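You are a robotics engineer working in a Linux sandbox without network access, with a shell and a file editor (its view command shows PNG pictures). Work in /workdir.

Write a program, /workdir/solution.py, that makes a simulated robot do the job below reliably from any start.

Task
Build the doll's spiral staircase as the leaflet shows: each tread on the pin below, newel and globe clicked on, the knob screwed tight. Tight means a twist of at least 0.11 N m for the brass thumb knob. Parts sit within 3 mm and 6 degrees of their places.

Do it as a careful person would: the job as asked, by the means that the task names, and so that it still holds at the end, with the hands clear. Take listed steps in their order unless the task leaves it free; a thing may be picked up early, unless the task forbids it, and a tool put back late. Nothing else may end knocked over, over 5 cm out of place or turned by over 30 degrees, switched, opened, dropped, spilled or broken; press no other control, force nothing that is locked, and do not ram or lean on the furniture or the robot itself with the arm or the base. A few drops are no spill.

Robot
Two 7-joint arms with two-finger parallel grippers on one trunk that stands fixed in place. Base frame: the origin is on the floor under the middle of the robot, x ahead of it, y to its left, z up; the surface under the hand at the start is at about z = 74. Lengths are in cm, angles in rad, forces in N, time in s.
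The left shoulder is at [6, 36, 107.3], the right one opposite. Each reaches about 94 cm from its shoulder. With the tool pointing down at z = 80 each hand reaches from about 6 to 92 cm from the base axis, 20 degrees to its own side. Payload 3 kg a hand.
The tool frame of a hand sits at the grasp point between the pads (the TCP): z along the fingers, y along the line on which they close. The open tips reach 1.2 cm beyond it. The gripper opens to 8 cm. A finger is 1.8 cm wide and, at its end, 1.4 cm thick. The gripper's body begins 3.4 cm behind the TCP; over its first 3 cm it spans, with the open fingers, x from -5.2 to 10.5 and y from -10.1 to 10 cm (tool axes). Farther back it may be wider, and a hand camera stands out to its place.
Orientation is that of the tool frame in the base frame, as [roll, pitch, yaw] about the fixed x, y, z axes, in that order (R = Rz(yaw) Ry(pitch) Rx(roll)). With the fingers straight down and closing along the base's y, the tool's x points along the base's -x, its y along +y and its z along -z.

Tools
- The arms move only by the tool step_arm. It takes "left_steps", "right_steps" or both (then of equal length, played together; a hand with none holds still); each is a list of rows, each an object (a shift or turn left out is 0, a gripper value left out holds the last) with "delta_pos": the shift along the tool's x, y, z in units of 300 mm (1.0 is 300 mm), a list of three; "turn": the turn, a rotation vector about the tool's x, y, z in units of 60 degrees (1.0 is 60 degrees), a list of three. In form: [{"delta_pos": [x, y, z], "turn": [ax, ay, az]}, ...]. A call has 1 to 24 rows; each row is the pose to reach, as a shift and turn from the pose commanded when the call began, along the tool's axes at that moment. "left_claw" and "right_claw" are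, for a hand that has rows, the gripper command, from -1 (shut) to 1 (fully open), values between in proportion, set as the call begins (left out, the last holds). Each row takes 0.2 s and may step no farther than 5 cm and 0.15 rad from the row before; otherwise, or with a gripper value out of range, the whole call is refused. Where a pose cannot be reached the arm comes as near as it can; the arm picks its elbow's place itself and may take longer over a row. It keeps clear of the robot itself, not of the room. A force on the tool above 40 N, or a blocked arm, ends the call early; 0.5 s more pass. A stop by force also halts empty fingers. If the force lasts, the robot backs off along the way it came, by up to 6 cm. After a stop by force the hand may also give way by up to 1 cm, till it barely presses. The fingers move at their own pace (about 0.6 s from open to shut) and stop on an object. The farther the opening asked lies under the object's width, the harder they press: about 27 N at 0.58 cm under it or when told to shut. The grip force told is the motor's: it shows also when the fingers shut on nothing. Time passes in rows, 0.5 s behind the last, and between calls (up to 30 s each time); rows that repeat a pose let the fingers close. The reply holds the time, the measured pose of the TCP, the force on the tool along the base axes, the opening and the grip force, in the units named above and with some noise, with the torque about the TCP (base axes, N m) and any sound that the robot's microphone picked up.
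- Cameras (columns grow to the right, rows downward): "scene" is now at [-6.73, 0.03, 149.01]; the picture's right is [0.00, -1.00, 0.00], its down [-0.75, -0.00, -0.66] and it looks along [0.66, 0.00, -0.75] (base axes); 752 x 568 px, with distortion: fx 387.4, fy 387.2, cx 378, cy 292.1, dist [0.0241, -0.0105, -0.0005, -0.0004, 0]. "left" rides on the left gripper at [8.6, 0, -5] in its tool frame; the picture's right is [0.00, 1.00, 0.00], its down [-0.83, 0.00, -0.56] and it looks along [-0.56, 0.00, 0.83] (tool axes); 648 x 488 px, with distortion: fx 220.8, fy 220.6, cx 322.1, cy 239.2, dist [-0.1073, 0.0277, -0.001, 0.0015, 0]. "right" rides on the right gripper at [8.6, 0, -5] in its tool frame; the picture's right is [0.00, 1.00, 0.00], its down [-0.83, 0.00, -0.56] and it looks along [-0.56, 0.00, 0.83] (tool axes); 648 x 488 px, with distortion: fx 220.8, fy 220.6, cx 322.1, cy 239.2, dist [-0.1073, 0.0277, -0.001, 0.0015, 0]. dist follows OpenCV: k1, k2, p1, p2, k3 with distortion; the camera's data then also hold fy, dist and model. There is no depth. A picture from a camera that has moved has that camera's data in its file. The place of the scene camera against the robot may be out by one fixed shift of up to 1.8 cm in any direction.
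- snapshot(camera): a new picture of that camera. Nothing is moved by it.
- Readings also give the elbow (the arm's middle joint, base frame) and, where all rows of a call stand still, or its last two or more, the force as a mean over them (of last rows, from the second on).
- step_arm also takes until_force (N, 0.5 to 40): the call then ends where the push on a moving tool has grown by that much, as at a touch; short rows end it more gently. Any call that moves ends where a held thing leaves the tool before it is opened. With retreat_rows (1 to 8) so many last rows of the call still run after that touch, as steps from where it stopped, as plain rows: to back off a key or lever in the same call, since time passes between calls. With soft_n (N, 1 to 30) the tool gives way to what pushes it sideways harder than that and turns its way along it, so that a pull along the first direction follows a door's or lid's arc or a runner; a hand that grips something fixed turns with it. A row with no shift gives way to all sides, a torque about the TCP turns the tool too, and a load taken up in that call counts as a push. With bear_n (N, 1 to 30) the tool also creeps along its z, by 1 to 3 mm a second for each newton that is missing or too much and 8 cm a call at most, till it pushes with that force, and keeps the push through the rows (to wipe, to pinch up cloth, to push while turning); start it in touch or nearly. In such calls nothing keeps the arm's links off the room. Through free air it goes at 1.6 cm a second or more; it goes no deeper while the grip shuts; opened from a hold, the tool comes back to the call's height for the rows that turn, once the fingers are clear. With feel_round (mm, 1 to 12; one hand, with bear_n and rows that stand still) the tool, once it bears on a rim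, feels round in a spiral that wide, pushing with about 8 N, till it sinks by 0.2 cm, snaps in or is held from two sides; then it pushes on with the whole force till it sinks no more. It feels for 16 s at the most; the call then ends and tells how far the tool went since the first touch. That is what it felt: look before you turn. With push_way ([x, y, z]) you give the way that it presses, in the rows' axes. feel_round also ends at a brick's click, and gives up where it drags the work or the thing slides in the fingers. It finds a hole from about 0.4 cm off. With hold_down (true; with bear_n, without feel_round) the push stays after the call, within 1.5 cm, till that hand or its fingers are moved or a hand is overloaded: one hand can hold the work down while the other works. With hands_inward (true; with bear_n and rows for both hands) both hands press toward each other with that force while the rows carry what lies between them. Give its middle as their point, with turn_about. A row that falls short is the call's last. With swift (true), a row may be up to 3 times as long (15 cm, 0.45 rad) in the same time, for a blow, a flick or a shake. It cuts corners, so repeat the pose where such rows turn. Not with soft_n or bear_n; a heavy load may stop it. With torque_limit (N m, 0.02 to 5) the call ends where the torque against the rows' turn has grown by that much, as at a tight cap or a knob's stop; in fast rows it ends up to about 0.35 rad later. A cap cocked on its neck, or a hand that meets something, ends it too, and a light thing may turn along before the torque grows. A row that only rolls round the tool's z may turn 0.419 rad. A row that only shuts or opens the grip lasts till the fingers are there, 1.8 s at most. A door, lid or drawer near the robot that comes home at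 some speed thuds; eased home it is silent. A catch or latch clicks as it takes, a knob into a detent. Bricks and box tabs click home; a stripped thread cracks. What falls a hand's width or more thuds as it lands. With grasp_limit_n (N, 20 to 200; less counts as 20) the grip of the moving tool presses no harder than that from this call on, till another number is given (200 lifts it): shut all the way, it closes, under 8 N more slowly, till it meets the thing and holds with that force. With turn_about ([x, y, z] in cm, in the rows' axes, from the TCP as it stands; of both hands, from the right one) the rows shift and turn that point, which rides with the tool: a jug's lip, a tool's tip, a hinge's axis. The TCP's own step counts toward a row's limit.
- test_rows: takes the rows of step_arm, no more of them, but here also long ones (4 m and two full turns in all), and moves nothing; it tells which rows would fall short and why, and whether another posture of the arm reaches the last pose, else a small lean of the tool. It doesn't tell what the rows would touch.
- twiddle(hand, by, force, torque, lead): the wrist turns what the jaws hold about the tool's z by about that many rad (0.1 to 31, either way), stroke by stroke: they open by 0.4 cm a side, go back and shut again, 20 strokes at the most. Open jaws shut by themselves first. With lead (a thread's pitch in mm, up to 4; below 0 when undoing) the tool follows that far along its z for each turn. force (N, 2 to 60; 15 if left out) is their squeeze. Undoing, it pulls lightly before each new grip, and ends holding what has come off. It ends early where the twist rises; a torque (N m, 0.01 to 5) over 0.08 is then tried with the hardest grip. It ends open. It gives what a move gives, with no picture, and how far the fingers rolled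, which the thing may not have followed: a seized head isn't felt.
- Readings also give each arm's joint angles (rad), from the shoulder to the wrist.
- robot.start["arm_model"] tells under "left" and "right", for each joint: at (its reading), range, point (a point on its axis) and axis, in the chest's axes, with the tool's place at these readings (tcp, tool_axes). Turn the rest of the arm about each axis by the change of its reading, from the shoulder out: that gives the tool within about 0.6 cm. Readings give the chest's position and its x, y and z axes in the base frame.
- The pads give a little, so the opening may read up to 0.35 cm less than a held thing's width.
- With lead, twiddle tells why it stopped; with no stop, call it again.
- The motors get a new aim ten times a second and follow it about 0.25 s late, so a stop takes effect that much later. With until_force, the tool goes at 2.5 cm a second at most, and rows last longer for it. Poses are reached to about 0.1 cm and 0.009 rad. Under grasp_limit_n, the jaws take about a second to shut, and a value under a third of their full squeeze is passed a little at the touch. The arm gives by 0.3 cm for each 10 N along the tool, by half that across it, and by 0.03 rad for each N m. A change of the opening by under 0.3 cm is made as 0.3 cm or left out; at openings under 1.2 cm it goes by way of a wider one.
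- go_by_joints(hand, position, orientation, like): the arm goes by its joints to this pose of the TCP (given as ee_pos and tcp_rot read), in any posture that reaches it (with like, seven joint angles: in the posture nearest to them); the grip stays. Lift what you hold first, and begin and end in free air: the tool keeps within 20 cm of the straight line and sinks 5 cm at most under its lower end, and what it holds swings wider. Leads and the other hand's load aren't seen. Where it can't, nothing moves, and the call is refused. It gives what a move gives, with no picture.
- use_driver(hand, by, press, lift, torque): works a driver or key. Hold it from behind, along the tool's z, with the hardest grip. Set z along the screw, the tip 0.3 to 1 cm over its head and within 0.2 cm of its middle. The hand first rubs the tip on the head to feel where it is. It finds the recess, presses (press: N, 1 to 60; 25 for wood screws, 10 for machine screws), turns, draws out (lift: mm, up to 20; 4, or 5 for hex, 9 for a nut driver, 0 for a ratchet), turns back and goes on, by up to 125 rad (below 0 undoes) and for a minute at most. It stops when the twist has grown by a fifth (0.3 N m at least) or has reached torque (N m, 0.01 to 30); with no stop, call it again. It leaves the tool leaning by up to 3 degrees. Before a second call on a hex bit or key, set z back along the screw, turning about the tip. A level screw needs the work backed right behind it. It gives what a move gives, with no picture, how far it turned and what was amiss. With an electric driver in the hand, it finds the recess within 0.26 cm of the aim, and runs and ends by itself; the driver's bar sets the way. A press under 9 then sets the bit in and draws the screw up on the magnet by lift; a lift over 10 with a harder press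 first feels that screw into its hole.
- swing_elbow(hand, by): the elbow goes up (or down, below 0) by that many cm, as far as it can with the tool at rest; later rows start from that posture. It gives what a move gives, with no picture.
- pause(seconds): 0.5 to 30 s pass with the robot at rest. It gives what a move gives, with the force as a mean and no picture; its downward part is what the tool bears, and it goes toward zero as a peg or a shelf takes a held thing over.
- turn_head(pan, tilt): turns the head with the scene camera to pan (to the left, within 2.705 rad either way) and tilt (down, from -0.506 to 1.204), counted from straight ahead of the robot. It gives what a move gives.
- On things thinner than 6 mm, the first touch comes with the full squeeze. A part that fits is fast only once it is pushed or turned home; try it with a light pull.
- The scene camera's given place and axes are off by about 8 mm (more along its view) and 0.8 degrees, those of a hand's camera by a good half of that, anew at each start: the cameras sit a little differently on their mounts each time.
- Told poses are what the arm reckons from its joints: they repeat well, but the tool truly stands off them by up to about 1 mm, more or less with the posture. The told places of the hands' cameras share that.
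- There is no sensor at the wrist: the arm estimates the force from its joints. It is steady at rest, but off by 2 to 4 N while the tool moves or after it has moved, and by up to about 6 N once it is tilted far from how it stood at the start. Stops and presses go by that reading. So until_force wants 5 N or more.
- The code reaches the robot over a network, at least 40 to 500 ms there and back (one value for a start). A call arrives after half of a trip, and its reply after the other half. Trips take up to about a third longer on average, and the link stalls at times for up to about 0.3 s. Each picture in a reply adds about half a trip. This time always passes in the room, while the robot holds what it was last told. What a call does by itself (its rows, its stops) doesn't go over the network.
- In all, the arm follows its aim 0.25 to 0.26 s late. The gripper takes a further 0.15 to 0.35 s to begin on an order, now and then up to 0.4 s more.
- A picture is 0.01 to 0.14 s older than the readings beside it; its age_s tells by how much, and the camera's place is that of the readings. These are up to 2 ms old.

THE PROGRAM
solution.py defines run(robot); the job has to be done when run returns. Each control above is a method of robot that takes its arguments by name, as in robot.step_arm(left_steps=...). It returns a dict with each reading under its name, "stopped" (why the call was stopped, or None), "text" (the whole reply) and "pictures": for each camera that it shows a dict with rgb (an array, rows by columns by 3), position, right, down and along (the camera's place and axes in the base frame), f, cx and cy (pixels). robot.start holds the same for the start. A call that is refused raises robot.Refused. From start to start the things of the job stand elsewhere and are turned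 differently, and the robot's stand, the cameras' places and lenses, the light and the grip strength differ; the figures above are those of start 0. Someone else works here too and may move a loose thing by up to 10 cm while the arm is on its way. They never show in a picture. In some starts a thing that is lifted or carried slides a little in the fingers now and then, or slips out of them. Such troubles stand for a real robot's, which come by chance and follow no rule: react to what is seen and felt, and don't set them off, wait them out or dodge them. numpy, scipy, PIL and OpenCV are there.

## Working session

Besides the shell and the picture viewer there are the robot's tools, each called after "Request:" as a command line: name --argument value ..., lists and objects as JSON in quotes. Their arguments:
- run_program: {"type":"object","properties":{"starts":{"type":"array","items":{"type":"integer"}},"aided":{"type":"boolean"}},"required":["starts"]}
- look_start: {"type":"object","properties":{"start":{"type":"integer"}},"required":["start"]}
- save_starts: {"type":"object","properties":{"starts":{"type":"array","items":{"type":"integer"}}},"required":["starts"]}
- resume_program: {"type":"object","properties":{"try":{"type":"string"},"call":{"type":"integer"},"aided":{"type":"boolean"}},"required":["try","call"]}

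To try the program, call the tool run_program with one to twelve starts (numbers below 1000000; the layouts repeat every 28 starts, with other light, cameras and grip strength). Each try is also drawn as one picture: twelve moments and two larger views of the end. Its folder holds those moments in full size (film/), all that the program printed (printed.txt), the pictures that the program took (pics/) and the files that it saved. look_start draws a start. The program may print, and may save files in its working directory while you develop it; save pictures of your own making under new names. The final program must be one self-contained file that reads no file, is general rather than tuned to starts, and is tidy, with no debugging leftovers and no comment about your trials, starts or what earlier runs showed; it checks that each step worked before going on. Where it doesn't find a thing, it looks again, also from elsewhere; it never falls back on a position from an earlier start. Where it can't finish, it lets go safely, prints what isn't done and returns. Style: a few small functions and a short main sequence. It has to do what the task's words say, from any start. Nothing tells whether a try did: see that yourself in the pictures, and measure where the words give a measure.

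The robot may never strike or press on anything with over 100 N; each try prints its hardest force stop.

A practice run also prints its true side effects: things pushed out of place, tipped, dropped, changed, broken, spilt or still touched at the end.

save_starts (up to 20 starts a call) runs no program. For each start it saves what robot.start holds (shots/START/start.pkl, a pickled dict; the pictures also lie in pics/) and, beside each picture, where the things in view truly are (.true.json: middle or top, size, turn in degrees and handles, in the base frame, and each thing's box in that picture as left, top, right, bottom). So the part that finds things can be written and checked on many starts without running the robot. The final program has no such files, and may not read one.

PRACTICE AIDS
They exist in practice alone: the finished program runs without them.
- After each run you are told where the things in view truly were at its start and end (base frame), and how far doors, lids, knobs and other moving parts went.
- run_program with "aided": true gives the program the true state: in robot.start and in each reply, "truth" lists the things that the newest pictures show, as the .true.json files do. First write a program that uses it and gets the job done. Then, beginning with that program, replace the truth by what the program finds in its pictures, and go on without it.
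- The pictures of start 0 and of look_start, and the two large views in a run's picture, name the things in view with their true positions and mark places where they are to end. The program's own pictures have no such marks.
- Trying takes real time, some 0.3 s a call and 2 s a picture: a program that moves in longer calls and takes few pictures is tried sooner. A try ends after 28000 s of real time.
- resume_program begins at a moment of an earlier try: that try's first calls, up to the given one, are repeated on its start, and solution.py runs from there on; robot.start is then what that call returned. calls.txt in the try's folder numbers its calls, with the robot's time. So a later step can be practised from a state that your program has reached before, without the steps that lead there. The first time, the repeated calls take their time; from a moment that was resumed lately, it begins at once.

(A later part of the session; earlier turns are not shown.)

```bash
cd /workdir; cat src/p9* dev/main.py dev/devhooks.py dev/notes.py dev/st.py dev/jn.py dev/build.py
```

```text
# ---------------------------------------------------------------- handling a part

# What to try where a part catches: shifts at the tip of its guide, turns at the pin of the tread below.
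SHIFTS = [np.eye(4)] * 2 + [pose(at) for radius in (0.09, 0.17) for at in polar(radius, np.arange(22, 360, 90))]
TURNS = [about("z", angle) for angle in (0, 0, 1.5, -1.5, 3, -3)]
# Ways in which a part may have turned between the pads.
SLIPS = [about(axis, sign * angle) for axis, angle in [("x", 0), ("z", 6), ("x", 6), ("y", 6), ("y", 14), ("y", 24),
                                                      ("y", 36), ("y", 50)] for sign in (1, -1)][1:]
TIGHT = 0.16


def refit(views, thing):
    """Updates the pose of a part at rest, which the last view must still show; gives the change."""
    tilt = 0.2 if lean(thing.pose) > 1 else FIXED if thing.model.round else 0.04
    at, _ = fit(views, thing.model, thing.pose, ((0.4, 0.4, 0.1), (tilt, tilt, max(tilt, 0.15 * (not thing.model.round)))))
    if fit(views[-1:], thing.model, at, (0.05, 0.01), (2,))[1] < GOOD_FIT:
        raise Trouble(f"the {thing.model.name} is not where it should be")
    change, thing.pose = at @ inverse(thing.pose), at
    return change


def measure_hold(arm, views=None):
    """Updates the pose of the held part in the tool's frame, and tells if the pictures show it."""
    views, model = [view.from_tool() for view in views or [arm.view()]], arm.load.model
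    found = [fit(views, model, arm.held, ((0.4, 0.1, 0.4), 0.005), WIDE)]
    found += [fit(views, model, slip @ arm.held, (0.5, 0.15), WIDE) for slip in SLIPS]
    # The larger a turn in the fingers, the more clearly it has to show.
    held, quality = max(found, key=lambda entry: entry[1] - min(0.005 * apart(entry[0], arm.held)[1], 0.12))
    arm.held = held if quality > 0.2 else arm.held
    return quality > 0.2


def take(room, plan):
    """Picks a part up, after a look at it from above and another from close by."""
    arm, thing, grasp, start, views = plan.arm, plan.thing, plan.grasp, plan.start, []
    room.ready(arm)
    arm.wide = grasp.opening
    arm.grip(arm.wide)
    for height in (LOOK_HEIGHT, 3.0):
        room.travel(arm, backed(start @ grasp.pose, height))
        views.append(arm.view())
        start = refit(views, thing) @ start
    if arm.glide(start @ grasp.pose, 0.6, until_force=9)["stopped"]:
        raise Trouble(f"the fingers met something on the way to the {thing.model.name}")
    held = inverse(arm.pose) @ start
    arm.grip(0)
    if not max(grasp.width - 0.6, EMPTY) < arm.opening < grasp.width + 0.4:
        raise Trouble(f"the fingers missed the {thing.model.name}")
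    arm.load, arm.held = thing, held
    lift(room, arm)


def lift(room, arm):
    """Raises the held part off whatever it stands or is threaded on."""
    arm.glide(moved(arm.pose, max(3.0, room.threaded(arm.pose @ arm.held) + 1.5) * UP), 0.8, until_force=15)


def let_go(arm):
    """Opens the fingers, draws them back and finds where the part has come to rest."""
    thing, start, views = arm.load, arm.pose, []
    thing.pose, arm.load = start @ arm.held, None
    arm.grip(arm.wide)
    for height in (3.0, LOOK_HEIGHT):
        arm.glide(backed(start, height), 1.0)
        views.append(arm.view())
    return views


def look_at_guide(room, arm, place, target):
    """Measures the hold and the guide in the same pictures, from either side; gives the target corrected."""
    views = []
    for side in (-1, 1):
        offsets = ([polar(3, side * angle, place.rise + 0.8) for angle in (90, 45, 135)] if place.model.round else
                   [polar(3.7, 22 + side * angle, place.rise - 1.5) for angle in (54, 90, 120)])
        stands = [arm.to_hold(target @ pose(offset)) for offset in offsets]
        gaps, spare = room.margins(arm, stands, arm.opening)
        for stand in list(itertools.compress(stands, (gaps > 0.5) & (spare > 0.5)))[:1]:
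            room.travel(arm, stand)
            views.append(arm.view())
    if not views:
        room.travel(arm, arm.to_hold(target, place.rise + 3))
        views.append(arm.view())
    if not measure_hold(arm, views):
        raise Trouble(f"the {place.model.name} does not show in the fingers")
    guide = place.guide
    at, quality = fit(views, guide.model, guide.pose, ((0.3, 0.3, 0.05) if len(views) > 1 else 0.05, FIXED))
    return moved(target, (at - guide.pose)[:3, 3] * [1, 1, 0] * (quality > GOOD_FIT))


def lower(arm, target, top, bottom, nudges):
    """Lowers the held part from one height over its target to another; where it catches, tries beside that."""
    for nudge in nudges:
        if not arm.glide(arm.to_hold(target @ nudge, top), 0.6, until_force=8)["stopped"]:
            arm.glide(arm.to_hold(target @ nudge, bottom - 0.15), 0.25, until_force=6)
        measure_hold(arm)
        if (arm.pose @ arm.held)[2, 3] < target[2, 3] + bottom + 0.5:
            return
        arm.glide(moved(arm.pose, 1.2 * UP), 0.6)
        measure_hold(arm)
    raise Trouble(f"the {arm.load.model.name} does not go down into its place")


def click(arm):
    """Pushes the held part straight down until it snaps on."""
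    for force in (15, 26, 30):
        if "snap" not in arm.heard:
            arm.follow([arm.pose] * 8, bear_n=force, push_way=(-arm.pose[2, :3]).tolist())
    if "snap" not in arm.heard:
        raise Trouble(f"the {arm.load.model.name} does not click on")


def put(room, plan):
    """Brings the held part down its guide into its place and leaves it there."""
    arm, thing, place = plan.arm, plan.thing, plan.place
    target = look_at_guide(room, arm, place, plan.target)
    way = [arm.to_hold(target, height) for height in np.linspace(0, place.rise + 0.5, 8)]
    if np.min(room.margins(arm, way, arm.wide, with_load=False)) < 0.1:
        raise Trouble(f"the {thing.model.name} sits too far askew in the fingers")
    room.travel(arm, arm.to_hold(target, place.rise + 1.2))
    arm.heard = ""
    lower(arm, target, place.rise + 0.5, place.rise - 1.7 if place.rise > 2.5 else 0, SHIFTS)
    if place.rise > 2.5:
        lower(arm, target, 1.3, 0, TURNS)
    if place.model in CLICKING:
        click(arm)
        place.clicked = True
    views = let_go(arm)
    thing.pose = moved(target, max((thing.pose - target)[2, 3], 0) * UP)
    refit(views, thing)


def set_down(room, arm, targets):
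    """Stands the held part at the first of some targets on the mat that the hand can get to."""
    for target in targets:
        route = np.min(room.margins(arm, [arm.to_hold(target, 0.5)], arm.wide, with_load=False)) > 0.2 and \
            room.route(arm, arm.to_hold(target, 2.0))
        if route:
            arm.run(route)
            measure_hold(arm)
            arm.glide(arm.to_hold(target, -0.3), 0.25, until_force=6)
            thing, views = arm.load, let_go(arm)
            thing.pose = target
            refit(views, thing)
            return
    raise Trouble(f"no room to set the {arm.load.model.name} down")


def screw_tight(room, knob):
    """Turns the knob down its thread until the twist has risen to the tight mark."""
    grasp = Grasp("waist", shift(z=0.85), 0, 0.7, 2.42, 0)
    knob.pose = pose(room.on_floor(ROD_FOOT)[:3, 3] * [1, 1, 0] + knob.pose[2, 3] * UP)
    arm, (_, at) = max(((arm, ease(room, arm, knob, grasp, knob.pose)) for arm in room.arms), key=lambda entry: entry[1][0])
    room.ready(arm)
    arm.grip(grasp.opening)
    room.travel(arm, moved(at @ grasp.pose, 3 * UP))
    at = refit([arm.view()], knob) @ at
    arm.glide(at @ grasp.pose, 0.6, until_force=9)
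    for _ in range(3):
        reply = arm.read(room.robot.twiddle(hand=arm.hand, by=25, torque=TIGHT, lead=1.0))
        print(reply["text"])
    arm.glide(moved(arm.pose, 5 * UP), 1.0)


# ---------------------------------------------------------------- the job

def places(room):
    """The leaflet's steps, in its order."""
    ring, pin, rod = (room.on_floor(foot) for foot in (RING_FOOT, NEWEL_FOOT, ROD_FOOT))
    tip = Thing(ROD_TIP, rod @ shift(z=ROD_LENGTH))
    yield Place(room, TOPIARY, ring, Thing(RING, ring), lambda grasp: abs(grasp.tilt) <= 75)
    yield Place(room, NEWEL, pin, Thing(PIN, pin), lambda grasp: abs(grasp.tilt) <= 30)
    yield Place(room, GLOBE, pin @ shift(z=6.3), Thing(NEWEL, pin), lambda grasp: abs(grasp.tilt) <= 30)
    for step, model in enumerate([TREAD] * 11 + [LANDING]):
        seat = rod @ shift(z=RISE * step) @ about("z", 180 + STEP_TURN * step)
        yield Place(room, model, seat, tip, lambda grasp: grasp.kind == "rail")
    yield Place(room, COLLAR, rod @ shift(z=12 * RISE), tip)
    yield Place(room, KNOB, rod @ shift(z=12 * RISE + 2), tip, lambda grasp: abs(grasp.tilt) <= 45)


def choose(room, place):
    """The best way to bring a loose part to a place: directly, or else by a stopover on the mat."""
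    things = [thing for thing in place.loose() if room.threaded(thing.pose)] or place.loose()
    if not things:
        raise Trouble(f"no loose {place.model.name} is in sight")
    direct = place.plan(things)
    if direct and direct.score > 0.9:
        return direct
    stopover = plan_stopover(room, things, place)
    if stopover and not (direct and direct.score > stopover.score - 0.3):
        return stopover
    if not direct:
        raise Trouble(f"the fingers cannot get at the {place.model.name}")
    return direct


def free_hand(room, arm):
    """Gets a hand empty and clear, setting down what it still holds."""
    with contextlib.suppress(Trouble):
        arm.follow([arm.pose])
        if arm.load:
            lift(room, arm)
            set_down(room, arm, standing_places(room, arm.load.model, 12))
    if arm.load:
        arm.glide(moved(arm.pose, (TABLE_Z - arm.pose[2, 3]) * UP), 0.5, until_force=6)
        let_go(arm)
    if room.margins(arm, [arm.pose], arm.opening)[0][0] < 1:
        arm.grip(max(arm.opening, arm.wide))
        arm.glide(backed(arm.pose, 5), 1.0)


def fill(room, place):
    """Does one step of the leaflet, starting afresh from a look round whenever something goes wrong."""
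    in_doubt = False
    for _ in range(12):
        try:
            if in_doubt:
                for arm in room.arms:
                    free_hand(room, arm)
                take_stock(room, place)
                in_doubt = False
            for thing in filter(place.holds, place.loose()):
                thing.placed = True
                return thing
            plan = choose(room, place)
            take(room, plan)
            if plan.place is place:
                put(room, plan)
            else:
                set_down(room, plan.arm, [plan.target, *standing_places(room, place.model, 12)])
        except Trouble as trouble:
            print(f"{trouble}; looking again")
            in_doubt = True
    raise Trouble(f"the {place.model.name} could not be put in its place")
QUIET|={'spot_pads'}
_choose=choose
def choose(room,place):
    t=time.time();p=_choose(room,place)
    print(f'PLAN c{room.robot.calls} {place.model.name} z{place.pose[2,3]-room.floor[2,3]:.1f} {"" if p.place is place else "STOPOVER "}{p.arm.hand} {p.grasp.kind} {p.grasp.tilt} score {p.score:.2f} from {p.thing.pose[:3,3].round(1)} lean {lean(p.thing.pose):.0f} ({time.time()-t:.0f}s)')
    return p
_stock=take_stock
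def take_stock(room,*a,**k):
    _stock(room,*a,**k)
    print('STOCK c%d'%room.robot.calls,'lacks',[m.name for m in KIT if room.lacks(m)],' '.join(f'{t.model.name[:3]}{t.middle.round(1).tolist()}'+(f'L{lean(t.pose):.0f}' if lean(t.pose)>3 else '') for t in room.things if not t.placed))
def run(robot):
    robot=Spy(robot);room,more=load_state(robot)
    if not room:
        room=Room(robot);get_bearings(room);save_state(room);print('floor',room.floor[:3,3],heading(room.floor))
    done=sum(t.placed for t in room.things);thing=([t for t in room.things if t.model is KNOB]+[None])[0]
    for place in list(places(room))[done:STOP_AFTER]:
        thing=fill(room,place);save_state(room)
    if STOP_AFTER>17: screw_tight(room,thing)
    for arm in room.arms: room.park(arm)
STOP_AFTER=99
QUIET|={'best_of','<listcomp>'}
_cal=calibrate
def calibrate(views,z):
    r=_cal(views,z);pickle.dump(([_dump(v) for v in views],r),open('views.pkl','wb'));return r
QUIET|={'measure_hold'}
_mh=measure_hold
def measure_hold(arm,views=None):
    views=views or [arm.view()];before=arm.held;ok=_mh(arm,views);vs=[v.from_tool() for v in views]
    w=arm.pose@arm.held
    note('hold',vs,arm.load.model,arm.held,_fit(vs,arm.load.model,arm.held,(.02,.002),(2,))[1],before,w=(w[:3,3]-FLOOR[0][:3,3]).round(2).tolist()+rpy(w).tolist(),g=arm.opening)
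    return ok
FLOOR=[None];_fill=fill
def fill(room,place): FLOOR[0]=room.floor;return _fill(room,place)
import pickle,time,os,inspect
np.set_printoptions(precision=3,suppress=True,linewidth=200)
NOTE=[0];SPY=[None];SAVED=set()
_bal=View.balance
def _balance(self,cast): self.cast=cast;return _bal(self,cast)
View.balance=_balance
_vinit=View.__init__
def _init(self,*a,**k):
    _vinit(self,*a,**k);self.key=SPY[0].calls if SPY[0] else 0
View.__init__=_init
def _dump(v): return dict(key=v.key,hand=v.hand,tool=v.tool,opening=v.opening,focus=v.focus,centre=v.centre,dist=v.dist,camera=v.camera,told=v.told,cast=v.cast)
def rpy(at):
    h=heading(at);return np.r_[np.degrees(swing_and_twist(at[:3,:3]@DOWN)[0])[:2],h].round(1)
def note(tag,views,model,at,quality,guess=None,**more):
    NOTE[0]+=1
    pickle.dump(dict(tag=tag,views=[_dump(v) for v in views],model=model.name,at=at,quality=quality,guess=guess,**more),open(f'note{NOTE[0]:03d}.pkl','wb'))
    d='' if guess is None else f'd {(at[:3,3]-guess[:3,3]).round(2)} {np.degrees(turn_vector(at[:3,:3]@guess[:3,:3].T)).round(1)}'
    print(f'[{NOTE[0]}] c{SPY[0].calls} {tag} {model.name} '+('' if tag=='hold' else f'at {at[:3,3].round(2)} {rpy(at)} ')+f'{d} q {quality:.2f}',*[f'{k} {v}' for k,v in more.items()])
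_fit=fit
def fit(views,model,guess,*a,**k):
    at,q=_fit(views,model,guess,*a,**k)
    if len(views)<=4 and a[1:]!=((2,),) and inspect.stack(0)[1].function not in QUIET: note(inspect.stack(0)[1].function,views,model,at,q,guess)
    return at,q
QUIET={'setup','confirm','best_fit'}
_tinit=Trouble.__init__
def _trouble(self,*a): _tinit(self,*a);print('   TROUBLE c%d'%SPY[0].calls,*a)
Trouble.__init__=_trouble
class Spy:
    def __init__(s,robot): s._r=robot;s.start=robot.start;s.Refused=robot.Refused;s.calls=0;s.time=robot.start.get('time_s');s.truth={};s.last=None;SPY[0]=s
    def __getattr__(s,name):
        f=getattr(s._r,name)
        def g(**k):
            s.calls+=1;r=f(**k);s.time=r.get('time_s',s.time);s.last=r
            for t in r.get('truth') or []: s.truth[(t['name'],tuple(t['centre']))]=t
            if 'left_joint angles' in r: open('joints.txt','a').write(repr([s.calls]+[[r[h+k] for k in ('_ee_pos','_tcp_rot','_joint angles','_force')] for h in HANDS])+'\n')
            if r.get('stopped'): print('   STOP',s.calls,name,r['stopped'][:24] if 'as much as was asked' in r['stopped'] else r['stopped'][:200])
            snd=[l for l in r['text'].split('\n') if 'sound' in l.lower() or 'heard' in l.lower()]
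            if snd: print('   SOUND',s.calls,snd)
            return r
        return g
MODELS={m.name:m for m in (TREAD,LANDING,NEWEL,GLOBE,TOPIARY,COLLAR,KNOB)}
def state_key(r): return '%.1f_%.0f'%(r['time_s'],r['left_ee_pos'][1])
def save_state(room,**more):
    r=room.robot;r.readings=r.pause(seconds=0.5)
    st=dict(floor=room.floor,arms=[(a.mount,a.cast) for a in room.arms],things=[(t.model.name,t.pose,t.placed) for t in room.things],calls=r.calls,model=r.start['arm_model'],more=more,note=NOTE[0])
    os.makedirs('/workdir/states',exist_ok=True)
    pickle.dump(st,open('/workdir/states/%s.pkl'%state_key(r.readings),'wb'));pickle.dump(st,open('state%03d.pkl'%r.calls,'wb'));print('STATE call',r.calls,'time',r.time)
def load_state(robot):
    t=robot.start['time_s'];f='/workdir/states/%s.pkl'%state_key(robot.start)
    if t==0 or not os.path.exists(f): return None,None
    st=pickle.load(open(f,'rb'));robot.start=dict(robot.start,arm_model=st['model']);robot.calls=st['calls'];NOTE[0]=st['note']
    room=Room(robot);room.floor=st['floor']
    for a,(m,c) in zip(room.arms,st['arms']): a.mount,a.cast=m,c
    room.things=[Thing(MODELS[n],p,pl) for n,p,pl in st['things']]
    return room,st['more']
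import sys;sys.path.insert(0,'/workdir/dev')
from data import *
ALL={m.name:m for m in globals().copy().values() if isinstance(m,Model)}
def rundir(run): return glob.glob(f'/workdir/runs/{run}*')[0]
import functools
@functools.cache
def picmap(run):
    P=sorted((f for f in glob.glob(rundir(run)+'/pics/*.png') if '/000_' not in f),key=lambda f:int(f.split('/')[-1].split('_')[0]))
    C=[int(l.split()[0]) for l in open(rundir(run)+'/calls.txt') if 'snapshot' in l]
    return dict(zip(C[::-1],P[::-1]))
def mkview(d,run):
    v=View.__new__(View);v.__dict__.update(d)
    v.rgb=np.float32(d['rgb'] if 'rgb' in d else cv2.imread(picmap(run)[d['key']])[...,::-1]);return v.balance(d['cast'])
def load(run,n):
    N=pickle.load(open(rundir(run)+f'/note{n:03d}.pkl','rb'));N['views']=[mkview(d,run) for d in N['views']];return N
if __name__=='__main__':
    ims=[];L=[];full='-f' in sys.argv;a=[x for x in sys.argv[1:] if x[0]!='-'];size=320 if '-s' in sys.argv else 400
    for n in a[1:]:
        for n in (range(int(n.split(':')[0]),int(n.split(':')[1])+1) if ':' in n else [int(n)]):
            N=load(a[0],n)
            for v in N['views'][-1:] if '-l' in sys.argv else N['views']:
                if full:
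                    im=np.uint8(v.rgb).copy();P=outline(v,ALL[N['model']],N['at'])[0]
                    for q in v.project(carry(N['at'],P))[::3]: im[np.clip(int(q[1]+.5),0,487),np.clip(int(q[0]+.5),0,647)]=(0,255,0)
                    ims.append(im[::-1,::-1][70:])
                else: ims.append(overlay(v,ALL[N['model']],N['at'],size,pad=20 if '-w' in sys.argv else 8))
                L.append(f"{n} {N['tag']} {N['quality']:.2f}")
    mont(ims,min(len(ims),3 if full else (6 if size==320 else 5)),labels=L)
import sys;sys.path.insert(0,'/workdir/dev')
from notes import *
NAMES={m.name:m for m in KIT}
class R: pass
def state(run,call=None):
    fs=sorted(glob.glob(rundir(run)+'/state*.pkl'));f=fs[-1] if call is None else rundir(run)+'/state%03d.pkl'%call if call>=0 else fs[0]
    st=pickle.load(open(f,'rb'));r=R();r.start=dict(pickle.load(open('/workdir/shots/0/start.pkl','rb')),arm_model=st['model']);room=Room(r);room.floor=st['floor']
    for a,(m,c) in zip(room.arms,st['arms']): a.mount,a.cast=m,c;a.pose=room.parking(a)
    room.things=[Thing(NAMES[n],p,pl) for n,p,pl in st['things']]
    return room
def show(p): return f'{p.score:.1f}{p.arm.hand[0]}{p.grasp.tilt}'+('h' if p.grasp.kind=='hub' else '') if p else 'NONE'
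import sys;sys.path.insert(0,'/workdir/dev')
from st import *
run=sys.argv[1];room=state(run);lo,hi=map(int,sys.argv[2:4]);thr=float(sys.argv[4]) if len(sys.argv)>4 else 0
last=[None,None]
for l in open(rundir(run)+'/joints.txt'):
    r=eval(l)
    for i,arm in enumerate(room.arms):
        p,o,j,f=r[1+i];T=pose(p,Rotation.from_euler('xyz',o).as_matrix())
        if lo<=r[0]<=hi and (last[i] is None or max(apart(T,last[i])[0]/4,apart(T,last[i])[1]/10)>1):
            m,links,sp=arm.postures(T);piv=arm.forward(np.array([j]))[1][0];mp=arm.forward(m)[1][0]
            if np.linalg.norm(piv[3]-mp[3])>thr: print(r[0],arm.hand[0],np.round(p),'real',np.round(j,2),'model',m[0].round(2),'elbow',piv[3].round(),'d',(piv[3]-mp[3]).round(),'sp %.1f'%sp[0])
            last[i]=T
if thr==0: print(room.arms[1].limits.T)
import glob,sys
def source(*extra):
    s=''.join(open(f).read() for f in sorted(glob.glob('/workdir/src/p*.py')))
    for e in extra: s+='\n\n'+open(e if e.startswith('/') else '/workdir/dev/'+e).read()
    return s
if __name__=='__main__':
    s=source(*sys.argv[1:]).rstrip()+'\n';compile(s,'solution','exec')
    open('/workdir/solution.py','w').write(s)
```

```bash
cd /workdir; grep -n "PLAN\|STATE" runs/018_start0/printed.txt | head -50; echo; awk '/PLAN .* tread z4.5/{f=1} f' runs/018_start0/printed.txt | head -110 | cut -c1-220
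```

```text
2:STATE call 51 time 92.6
4:PLAN c51 topiary z0.0 STOPOVER right waist 0 score 2.08 from [ 59.3 -24.   75. ] lean 0 (3s)
10:PLAN c67 topiary z0.0 left waist 0 score 2.08 from [50.2 -7.  75. ] lean 0 (0s)
18:STATE call 91 time 173.8
19:PLAN c91 newel z0.0 left waist 0 score 2.72 from [48.8  1.4 75.1] lean 0 (0s)
28:STATE call 113 time 216.4
29:PLAN c113 globe z6.3 right waist -15 score 1.45 from [44.2 27.9 74.9] lean 0 (2s)
56:STATE call 170 time 305.9
57:PLAN c170 tread z0.0 right rail 55 score 2.40 from [ 46.5 -29.8  75.1] lean 0 (0s)
65:STATE call 200 time 376.1
66:PLAN c200 tread z1.5 right rail 55 score 2.42 from [ 44.2 -41.1  74.4] lean 10 (1s)
74:STATE call 230 time 440.4
75:PLAN c230 tread z3.0 left rail 55 score 2.38 from [61.8 41.8 75. ] lean 0 (0s)
84:STATE call 262 time 520.3
85:PLAN c262 tread z4.5 left rail 55 score 2.34 from [45.1 17.6 75.1] lean 0 (0s)
93:STATE call 290 time 580.6
94:PLAN c290 tread z6.0 left rail 55 score 1.95 from [58.6 24.3 75.1] lean 0 (1s)
106:PLAN c326 tread z6.0 right rail 55 score 1.86 from [66.1  2.  83. ] lean 3 (0s)
114:PLAN c355 tread z6.0 right rail 55 score 1.85 from [66.1  2.  82.9] lean 3 (0s)
126:PLAN c389 tread z6.0 right rail 55 score 1.87 from [66.1  2.  82.9] lean 3 (0s)
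135:PLAN c418 tread z6.0 right rail 55 score 1.86 from [66.1  2.  82.9] lean 3 (0s)
146:PLAN c452 tread z6.0 right rail 55 score 1.87 from [66.1  1.9 83.1] lean 3 (0s)
155:PLAN c481 tread z6.0 right rail 55 score 1.84 from [66.1  1.9 82.9] lean 3 (0s)
164:PLAN c510 tread z6.0 right rail 55 score 1.85 from [66.1  1.9 82.9] lean 3 (0s)
178:PLAN c549 tread z6.0 right rail 55 score 1.89 from [66.1  1.9 82.9] lean 3 (0s)
208:PLAN c655 tread z6.0 left rail 55 score 1.91 from [47.3 34.4 75.1] lean 0 (0s)
216:STATE call 685 time 1436.9
217:PLAN c685 tread z7.5 right rail 55 score 2.32 from [ 46.8 -26.3  75.1] lean 0 (0s)
227:PLAN c714 tread z7.5 right rail 55 score 1.95 from [66.1  1.9 84.5] lean 3 (0s)
238:PLAN c745 tread z7.5 right rail 55 score 2.02 from [66.1  1.9 84.5] lean 3 (0s)
247:PLAN c771 tread z7.5 right rail 55 score 2.04 from [66.1  1.9 84.5] lean 3 (0s)
259:PLAN c802 tread z7.5 right rail 55 score 2.06 from [66.1  1.9 84.5] lean 3 (0s)
268:PLAN c828 tread z7.5 right rail 55 score 1.95 from [66.2  1.9 84.5] lean 3 (0s)
279:PLAN c859 tread z7.5 right rail 55 score 1.97 from [66.2  1.9 84.5] lean 3 (0s)
288:PLAN c885 tread z7.5 right rail 55 score 1.99 from [66.2  1.9 84.5] lean 3 (0s)
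297:PLAN c911 tread z7.5 right rail 55 score 1.92 from [66.3  1.9 84.5] lean 3 (0s)
308:PLAN c942 tread z7.5 right rail 55 score 1.90 from [66.3  1.9 84.5] lean 3 (0s)
317:PLAN c968 tread z7.5 right rail 55 score 1.88 from [66.3  1.9 84.6] lean 3 (0s)
329:PLAN c999 tread z7.5 right rail 55 score 1.92 from [66.2  1.9 84.5] lean 3 (0s)

PLAN c262 tread z4.5 left rail 55 score 2.34 from [45.1 17.6 75.1] lean 0 (0s)
[56] c266 refit tread at [45.14 17.53 75.09] [ -0.    0.3 -16.8] d [-0.01 -0.08  0.02] [-0.   0.3 -0.1] q 0.51
[57] c268 refit tread at [45.13 17.52 75.06] [ -0.1   0.3 -16.7] d [-0.01 -0.01 -0.02] [-0.   0.   0.1] q 0.52
[58] c276 hold tread d [-0.13 -0.15 -0.04] [1.1 0.1 0.7] q 0.49 w [4.26, -0.81, 20.64, 1.2, 0.2, -89.5] g 0.34
[59] c276 look_at_guide rod tip at [66.21  1.94 98.69] [ 0. -0.  0.] d [-0.06 -0.04 -0.01] [ 0. -0.  0.] q 0.70
[60] c280 hold tread d [ 0.03 -0.14 -0.07] [1.  0.  0.8] q 0.52 w [0.68, 0.11, 20.53, 1.4, 0.6, -89.7] g 0.32
[61] c284 hold tread d [ 0.14 -0.11 -0.12] [0.9 0.4 0.3] q 0.44 w [0.65, 0.03, 4.69, 0.7, -0.0, -89.4] g 0.32
[62] c289 refit tread at [66.11  2.01 81.24] [ -0.    2.3 -88.8] d [-0.1   0.07  0.1 ] [0.  2.3 1.2] q 0.42
STATE call 290 time 580.6
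PLAN c290 tread z6.0 left rail 55 score 1.95 from [58.6 24.3 75.1] lean 0 (1s)
[63] c297 refit tread at [58.58 24.32 75.11] [   0.3   -0.1 -104.9] d [-0.06  0.03  0.03] [ 0.3 -0.1  0.3] q 0.55
[64] c299 refit tread at [58.58 24.31 75.12] [   0.2    0.  -105. ] d [-0.   -0.02  0.01] [-0.2  0.1 -0.1] q 0.53
[65] c307 hold tread d [-0.13 -0.16 -0.14] [1.7 0.1 0.3] q 0.43 w [4.14, 0.96, 20.69, 1.0, 1.2, -58.9] g 0.34
[66] c307 look_at_guide rod tip at [66.14  1.97 98.7 ] [0. 0. 0.] d [-0.13 -0.01 -0.01] [0. 0. 0.] q 0.66
[67] c312 hold tread d [ 0.08 -0.01 -0.04] [ 0.1 -0.   0. ] q 0.45 w [0.67, 0.02, 20.48, 0.1, 0.0, -60.1] g 0.32
   STOP 315 step_arm stopped in row 6 (left h
[68] c316 hold tread d [ 0.11 -0.01 -0.06] [0. 0. 0.] q 0.37 w [0.71, -0.05, 7.17, -0.4, 0.1, -60.1] g 0.32
[69] c318 hold tread d [-0.11 -0.06  0.03] [ 0.4 -0.1  0.6] q 0.39 w [0.66, -0.03, 8.18, 0.1, 0.6, -60.0] g 0.32
   STOP 320 step_arm stopped in row 11 (left 
[70] c321 hold tread d [ 0.16 -0.   -0.04] [0. 0. 0.] q 0.38 w [0.71, -0.02, 6.37, 0.1, -0.1, -59.7] g 0.34
[71] c326 refit tread at [66.14  1.99 82.96] [  1.8   2.2 -59.3] d [0.   0.01 0.13] [1.8 2.1 0.7] q 0.43
PLAN c326 tread z6.0 right rail 55 score 1.86 from [66.1  2.  83. ] lean 3 (0s)
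[72] c332 refit tread at [66.09  1.98 82.99] [  2.    2.4 -59.7] d [-0.06 -0.01  0.03] [ 0.2  0.3 -0.4] q 0.41
[73] c334 refit tread at [66.11  1.97 82.98] [  2.2   2.1 -59.4] d [ 0.02 -0.01 -0.01] [ 0.2 -0.4  0.3] q 0.40
[74] c342 hold tread d [-0.02 -0.19  0.05] [1.3 1.4 0.6] q 0.43 w [4.21, 1.13, 20.71, 1.8, 0.3, -59.2] g 0.34
[75] c342 look_at_guide rod tip at [66.13  1.92 98.7 ] [0. 0. 0.] d [-0.14 -0.06 -0.  ] [ 0.  0. -0.] q 0.64
[76] c346 hold tread d [ 0.04 -0.07 -0.06] [ 0.5 -0.   0.1] q 0.47 w [0.56, 0.02, 20.54, 0.3, 0.4, -59.7] g 0.34
[77] c350 hold tread d [ 0.21 -0.23 -0.21] [1.7 0.3 1.4] q 0.40 w [0.56, 0.01, 6.28, 1.7, 1.5, -59.8] g 0.34
[78] c355 refit tread at [66.08  1.95 82.91] [  1.9   2.1 -59.2] d [-0.05  0.03  0.18] [2.  2.1 0.8] q 0.41
PLAN c355 tread z6.0 right rail 55 score 1.85 from [66.1  2.  82.9] lean 3 (0s)
[79] c361 refit tread at [66.1   1.94 82.93] [  2.1   2.2 -59.6] d [ 0.02 -0.01  0.02] [ 0.1  0.1 -0.4] q 0.39
[80] c363 refit tread at [66.1   1.95 82.93] [  2.1   2.1 -59.3] d [-0.01  0.01 -0.  ] [ 0.1 -0.1  0.3] q 0.39
[81] c371 hold tread d [-0.09 -0.12 -0.02] [ 1.7  0.9 -0.3] q 0.43 w [4.23, 1.03, 20.68, 1.4, -0.1, -58.6] g 0.35
[82] c371 look_at_guide rod tip at [66.13  1.93 98.7 ] [0. 0. 0.] d [-0.15 -0.05 -0.  ] [ 0.  0. -0.] q 0.66
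[83] c375 hold tread d [ 0.06 -0.08 -0.06] [ 0.5 -0.1  0.2] q 0.48 w [0.59, -0.01, 20.5, 0.4, 0.3, -59.6] g 0.35
   STOP 378 step_arm stopped in row 8 (right 
[84] c379 hold tread d [ 0.04 -0.14 -0.07] [1.  0.2 0.9] q 0.41 w [0.57, -0.04, 6.84, 0.8, 1.1, -59.8] g 0.34
[85] c381 hold tread d [-0.03  0.08  0.09] [-0.8 -0.  -0.4] q 0.38 w [0.6, -0.05, 7.94, 0.3, 0.6, -60.1] g 0.34
   STOP 383 step_arm stopped in row 11 (right
[86] c384 hold tread d [ 0.15 -0.19 -0.15] [1.6 0.3 1.2] q 0.37 w [0.56, -0.01, 6.3, 1.8, 1.0, -59.2] g 0.34
[87] c389 refit tread at [66.08  1.97 82.91] [  2.    2.2 -58.6] d [-0.05  0.04  0.16] [2.  2.1 1.4] q 0.40
PLAN c389 tread z6.0 right rail 55 score 1.87 from [66.1  2.  82.9] lean 3 (0s)
[88] c395 refit tread at [66.1   1.96 82.93] [  2.1   2.2 -58.9] d [ 0.03 -0.    0.02] [ 0.1  0.1 -0.3] q 0.40
[89] c397 refit tread at [66.09  1.97 82.94] [  2.2   2.3 -58.8] d [-0.02  0.01  0.01] [0.  0.  0.1] q 0.40
[90] c405 hold tread d [-0.03 -0.2  -0.  ] [1.5 1.1 0.2] q 0.41 w [4.15, 1.13, 20.75, 1.4, 0.1, -59.1] g 0.34
[91] c405 look_at_guide rod tip at [66.17  1.9  98.7 ] [-0.  0.  0.] d [-0.1  -0.08 -0.  ] [-0.  0. -0.] q 0.67
[92] c409 hold tread d [ 0.15 -0.09 -0.14] [ 0.7 -0.2  0.3] q 0.46 w [0.59, -0.07, 20.61, 0.4, 0.6, -59.6] g 0.34
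   STOP 412 step_arm stopped in row 12 (right
[93] c413 hold tread d [ 0.15 -0.16 -0.1 ] [1.  0.7 1. ] q 0.39 w [0.62, -0.0, 6.32, 1.5, 0.7, -59.8] g 0.34
[94] c418 refit tread at [66.09  1.95 82.93] [  2.1   2.1 -58.9] d [-0.08  0.06  0.16] [2.1 2.1 1.1] q 0.41
PLAN c418 tread z6.0 right rail 55 score 1.86 from [66.1  2.  82.9] lean 3 (0s)
[95] c424 refit tread at [66.09  1.97 82.96] [  2.4   2.2 -59.2] d [0.   0.02 0.02] [ 0.2  0.1 -0.3] q 0.41
[96] c426 refit tread at [66.08  1.94 82.95] [  2.1   2.3 -59.1] d [-0.01 -0.03 -0.01] [-0.2  0.   0.1] q 0.40
[97] c434 hold tread d [-0.13 -0.1  -0.01] [ 1.5  0.6 -0.3] q 0.42 w [4.27, 0.99, 20.67, 0.9, 0.1, -58.8] g 0.34
[98] c434 look_at_guide rod tip at [66.11  1.93 98.7 ] [-0. -0.  0.] d [-0.16 -0.05  0.  ] [-0. -0. -0.] q 0.66
[99] c438 hold tread d [ 0.03 -0.01 -0.02] [ 0.1 -0.  -0. ] q 0.48 w [0.58, -0.01, 20.46, 0.0, 0.3, -59.8] g 0.34
   STOP 441 step_arm stopped in row 8 (right 
[100] c442 hold tread d [ 0.02 -0.14 -0.12] [ 1.  -0.   0.7] q 0.39 w [0.62, -0.03, 6.88, 0.7, 0.8, -59.9] g 0.34
[101] c444 hold tread d [-0.13  0.03  0.14] [-0.1 -0.   0.1] q 0.38 w [0.53, 0.05, 7.89, 0.7, 0.8, -60.1] g 0.34
[102] c447 hold tread d [ 0.43 -0.03 -0.27] [0.  0.1 0. ] q 0.38 w [0.67, -0.1, 6.49, 0.1, 0.2, -59.8] g 0.34
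[103] c452 refit tread at [66.09  1.94 83.06] [  1.8   1.9 -58.9] d [-0.02  0.01  0.11] [1.8 1.9 1.1] q 0.40
PLAN c452 tread z6.0 right rail 55 score 1.87 from [66.1  1.9 83.1] lean 3 (0s)
[104] c458 refit tread at [66.1   1.96 83.08] [  2.1   2.1 -59.2] d [0.01 0.02 0.02] [ 0.3  0.2 -0.4] q 0.42
[105] c460 refit tread at [66.12  1.95 83.07] [  2.    2.2 -59.2] d [ 0.01 -0.01 -0.01] [-0.   0.1  0.1] q 0.40
[106] c468 hold tread d [-0.19 -0.09  0.1 ] [1.2 0.6 0.5] q 0.43 w [4.23, 1.03, 20.57, 1.1, 0.7, -59.2] g 0.34
[107] c468 look_at_guide rod tip at [66.13  1.92 98.7 ] [-0.  0.  0.] d [-0.14 -0.06 -0.  ] [-0.  0. -0.] q 0.65
[108] c472 hold tread d [ 0.04 -0.06 -0.09] [ 0.5 -0.1  0.1] q 0.47 w [0.6, -0.03, 20.42, 0.0, 0.1, -59.7] g 0.34
   STOP 475 step_arm stopped in row 11 (right
[109] c476 hold tread d [ 0.1  -0.18 -0.14] [1.2 0.2 1. ] q 0.39 w [0.55, -0.03, 6.32, 1.3, 1.0, -60.0] g 0.32
[110] c481 refit tread at [66.09  1.95 82.92] [  2.1   1.9 -59.5] d [-0.04  0.03  0.16] [2.1 1.9 0.5] q 0.39
PLAN c481 tread z6.0 right rail 55 score 1.84 from [66.1  1.9 82.9] lean 3 (0s)
[111] c487 refit tread at [66.09  1.92 82.94] [  2.2   2.2 -59.8] d [-0.01 -0.02  0.02] [ 0.1  0.2 -0.3] q 0.42
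[112] c489 refit tread at [66.09  1.94 82.94] [  2.3   2.1 -59.7] d [ 0.    0.01 -0.  ] [ 0.1 -0.1  0.1] q 0.40
[113] c497 hold tread d [-0.04 -0.16 -0.  ] [1.  0.8 0.2] q 0.43 w [4.25, 1.12, 20.71, 1.1, 0.1, -59.5] g 0.34
[114] c497 look_at_guide rod tip at [66.12  1.93 98.7 ] [0. 0. 0.] d [-0.15 -0.05 -0.  ] [ 0.  0. -0.] q 0.66
[115] c501 hold tread d [ 0.1  -0.04 -0.1 ] [ 0.2 -0.6  0.2] q 0.45 w [0.62, -0.07, 20.55, -0.6, 0.5, -60.0] g 0.34
   STOP 504 step_arm stopped in row 10 (right
[116] c505 hold tread d [ 0.1  -0.22 -0.1 ] [1.4 0.4 1.4] q 0.38 w [0.58, -0.03, 6.3, 1.6, 1.3, -59.8] g 0.34
[117] c510 refit tread at [66.09  1.95 82.91] [  2.    1.9 -59.2] d [-0.03  0.02  0.15] [2.1 1.9 0.8] q 0.41
PLAN c510 tread z6.0 right rail 55 score 1.85 from [66.1  1.9 82.9] lean 3 (0s)
[118] c516 refit tread at [66.08  1.95 82.93] [  2.3   2.1 -59.4] d [-0.01  0.    0.03] [ 0.3  0.3 -0.2] q 0.43
[119] c518 refit tread at [66.09  1.95 82.92] [  2.3   1.9 -59.3] d [ 0.02 -0.01 -0.01] [-0.1 -0.2  0.1] q 0.40
[120] c526 hold tread d [-0.08 -0.12  0.05] [1.5 1.2 0.4] q 0.44 w [4.31, 1.04, 20.66, 1.7, 0.3, -59.1] g 0.34
[121] c526 look_at_guide rod tip at [66.09  1.93 98.7 ] [-0.  0.  0.] d [-0.18 -0.05 -0.  ] [-0.  0. -0.] q 0.67
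[122] c530 hold tread d [ 0.03 -0.03 -0.03] [ 0.2 -0.2  0.1] q 0.46 w [0.55, -0.03, 20.51, 0.1, 0.5, -59.8] g 0.34
   STOP 533 step_arm stopped in row 8 (right 
[123] c534 hold tread d [ 0.01 -0.08 -0.02] [0.6 0.2 0.6] q 0.40 w [0.59, -0.1, 6.8, 0.4, 0.6, -59.8] g 0.34
[124] c536 hold tread d [-0.    0.11  0.11] [-1.   0.2 -0.5] q 0.40 w [0.63, -0.08, 7.84, -0.0, -0.4, -60.2] g 0.34
   STOP 538 step_arm stopped in row 7 (right 
[125] c539 hold tread d [-0.02 -0.01 -0.03] [ 0.1 -0.1 -0. ] q 0.38 w [0.58, -0.07, 6.78, -0.1, 0.1, -60.2] g 0.34
[126] c541 hold tread d [-0.07  0.03  0.11] [-0.3 -0.2  0.1] q 0.38 w [0.55, -0.01, 7.81, -0.3, 0.2, -60.5] g 0.34
[127] c544 hold tread d [ 0.19 -0.22 -0.16] [1.6 0.6 1.2] q 0.42 w [0.55, -0.03, 6.23, 1.8, 0.9, -57.8] g 0.34
[128] c549 refit tread at [66.07  1.95 82.86] [  1.9   2.4 -57.1] d [-0.02  0.02  0.19] [2.  2.4 2.9] q 0.39
PLAN c549 tread z6.0 right rail 55 score 1.89 from [66.1  1.9 82.9] lean 3 (0s)
[129] c552 refit tread at [66.05  1.91 82.88] [  2.    2.5 -57.3] d [-0.02 -0.03  0.02] [ 0.1  0.1 -0.1] q 0.39
[130] c554 refit tread at [66.06  1.92 82.88] [  2.    2.4 -57.2] d [0.01 0.01 0.  ] [ 0.  -0.1  0.1] q 0.40
[131] c562 hold tread d [-0.08 -0.1  -0.15] [ 1.4 -0.2  0.3] q 0.44 w [4.2, 0.97, 20.79, 0.7, 1.1, -59.0] g 0.35
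[132] c562 look_at_guide rod tip at [66.16  1.89 98.7 ] [-0.  0.  0.] d [-0.11 -0.09 -0.  ] [-0.  0. -0.] q 0.67
[133] c566 hold tread d [ 0.09 -0.1  -0.11] [ 0.6 -0.1  0.4] q 0.47 w [0.57, -0.1, 20.58, 0.2, 0.6, -59.5] g 0.35
   STOP 569 step_arm stopped in row 8 (right 
[134] c570 hold tread d [ 0.24 -0.01 -0.19] [0.1 0.  0. ] q 0.39 w [0.68, -0.11, 7.05, -0.3, 0.1, -60.0] g 0.35
[135] c572 hold tread d [0.   0.03 0.05] [-0.3  0.3 -0.3] q 0.38 w [0.71, -0.11, 8.22, -0.3, -0.4, -60.0] g 0.35
   STOP 574 step_arm stopped in row 7 (right 
[136] c575 hold tread d [ 0.04  0.01 -0.09] [ 0.1 -0.1 -0. ] q 0.36 w [0.69, -0.11, 7.19, 0.1, 0.1, -60.0] g 0.35
[137] c577 hold tread d [-0.08 -0.02  0.05] [-0. -0. -0.] q 0.39 w [0.66, -0.14, 8.26, 0.2, 0.1, -60.0] g 0.35
   STOP 579 step_arm stopped in row 9 (right 
[138] c580 hold tread d [ 0.16 -0.01 -0.1 ] [0. 0. 0.] q 0.39 w [0.71, -0.12, 6.57, 0.1, 0.1, -58.6] g 0.35
[139] c582 hold tread d [-0.24  0.05  0.17] [-0.3 -0.2 -0.2] q 0.41 w [0.68, -0.13, 7.42, -0.3, -0.1, -58.3] g 0.35
   STOP 584 step_arm stopped in row 7 (right 
[140] c585 hold tread d [ 0.1  -0.02 -0.08] [ 0. -0. -0.] q 0.37 w [0.72, -0.12, 7.1, -0.4, -0.2, -61.2] g 0.35
```

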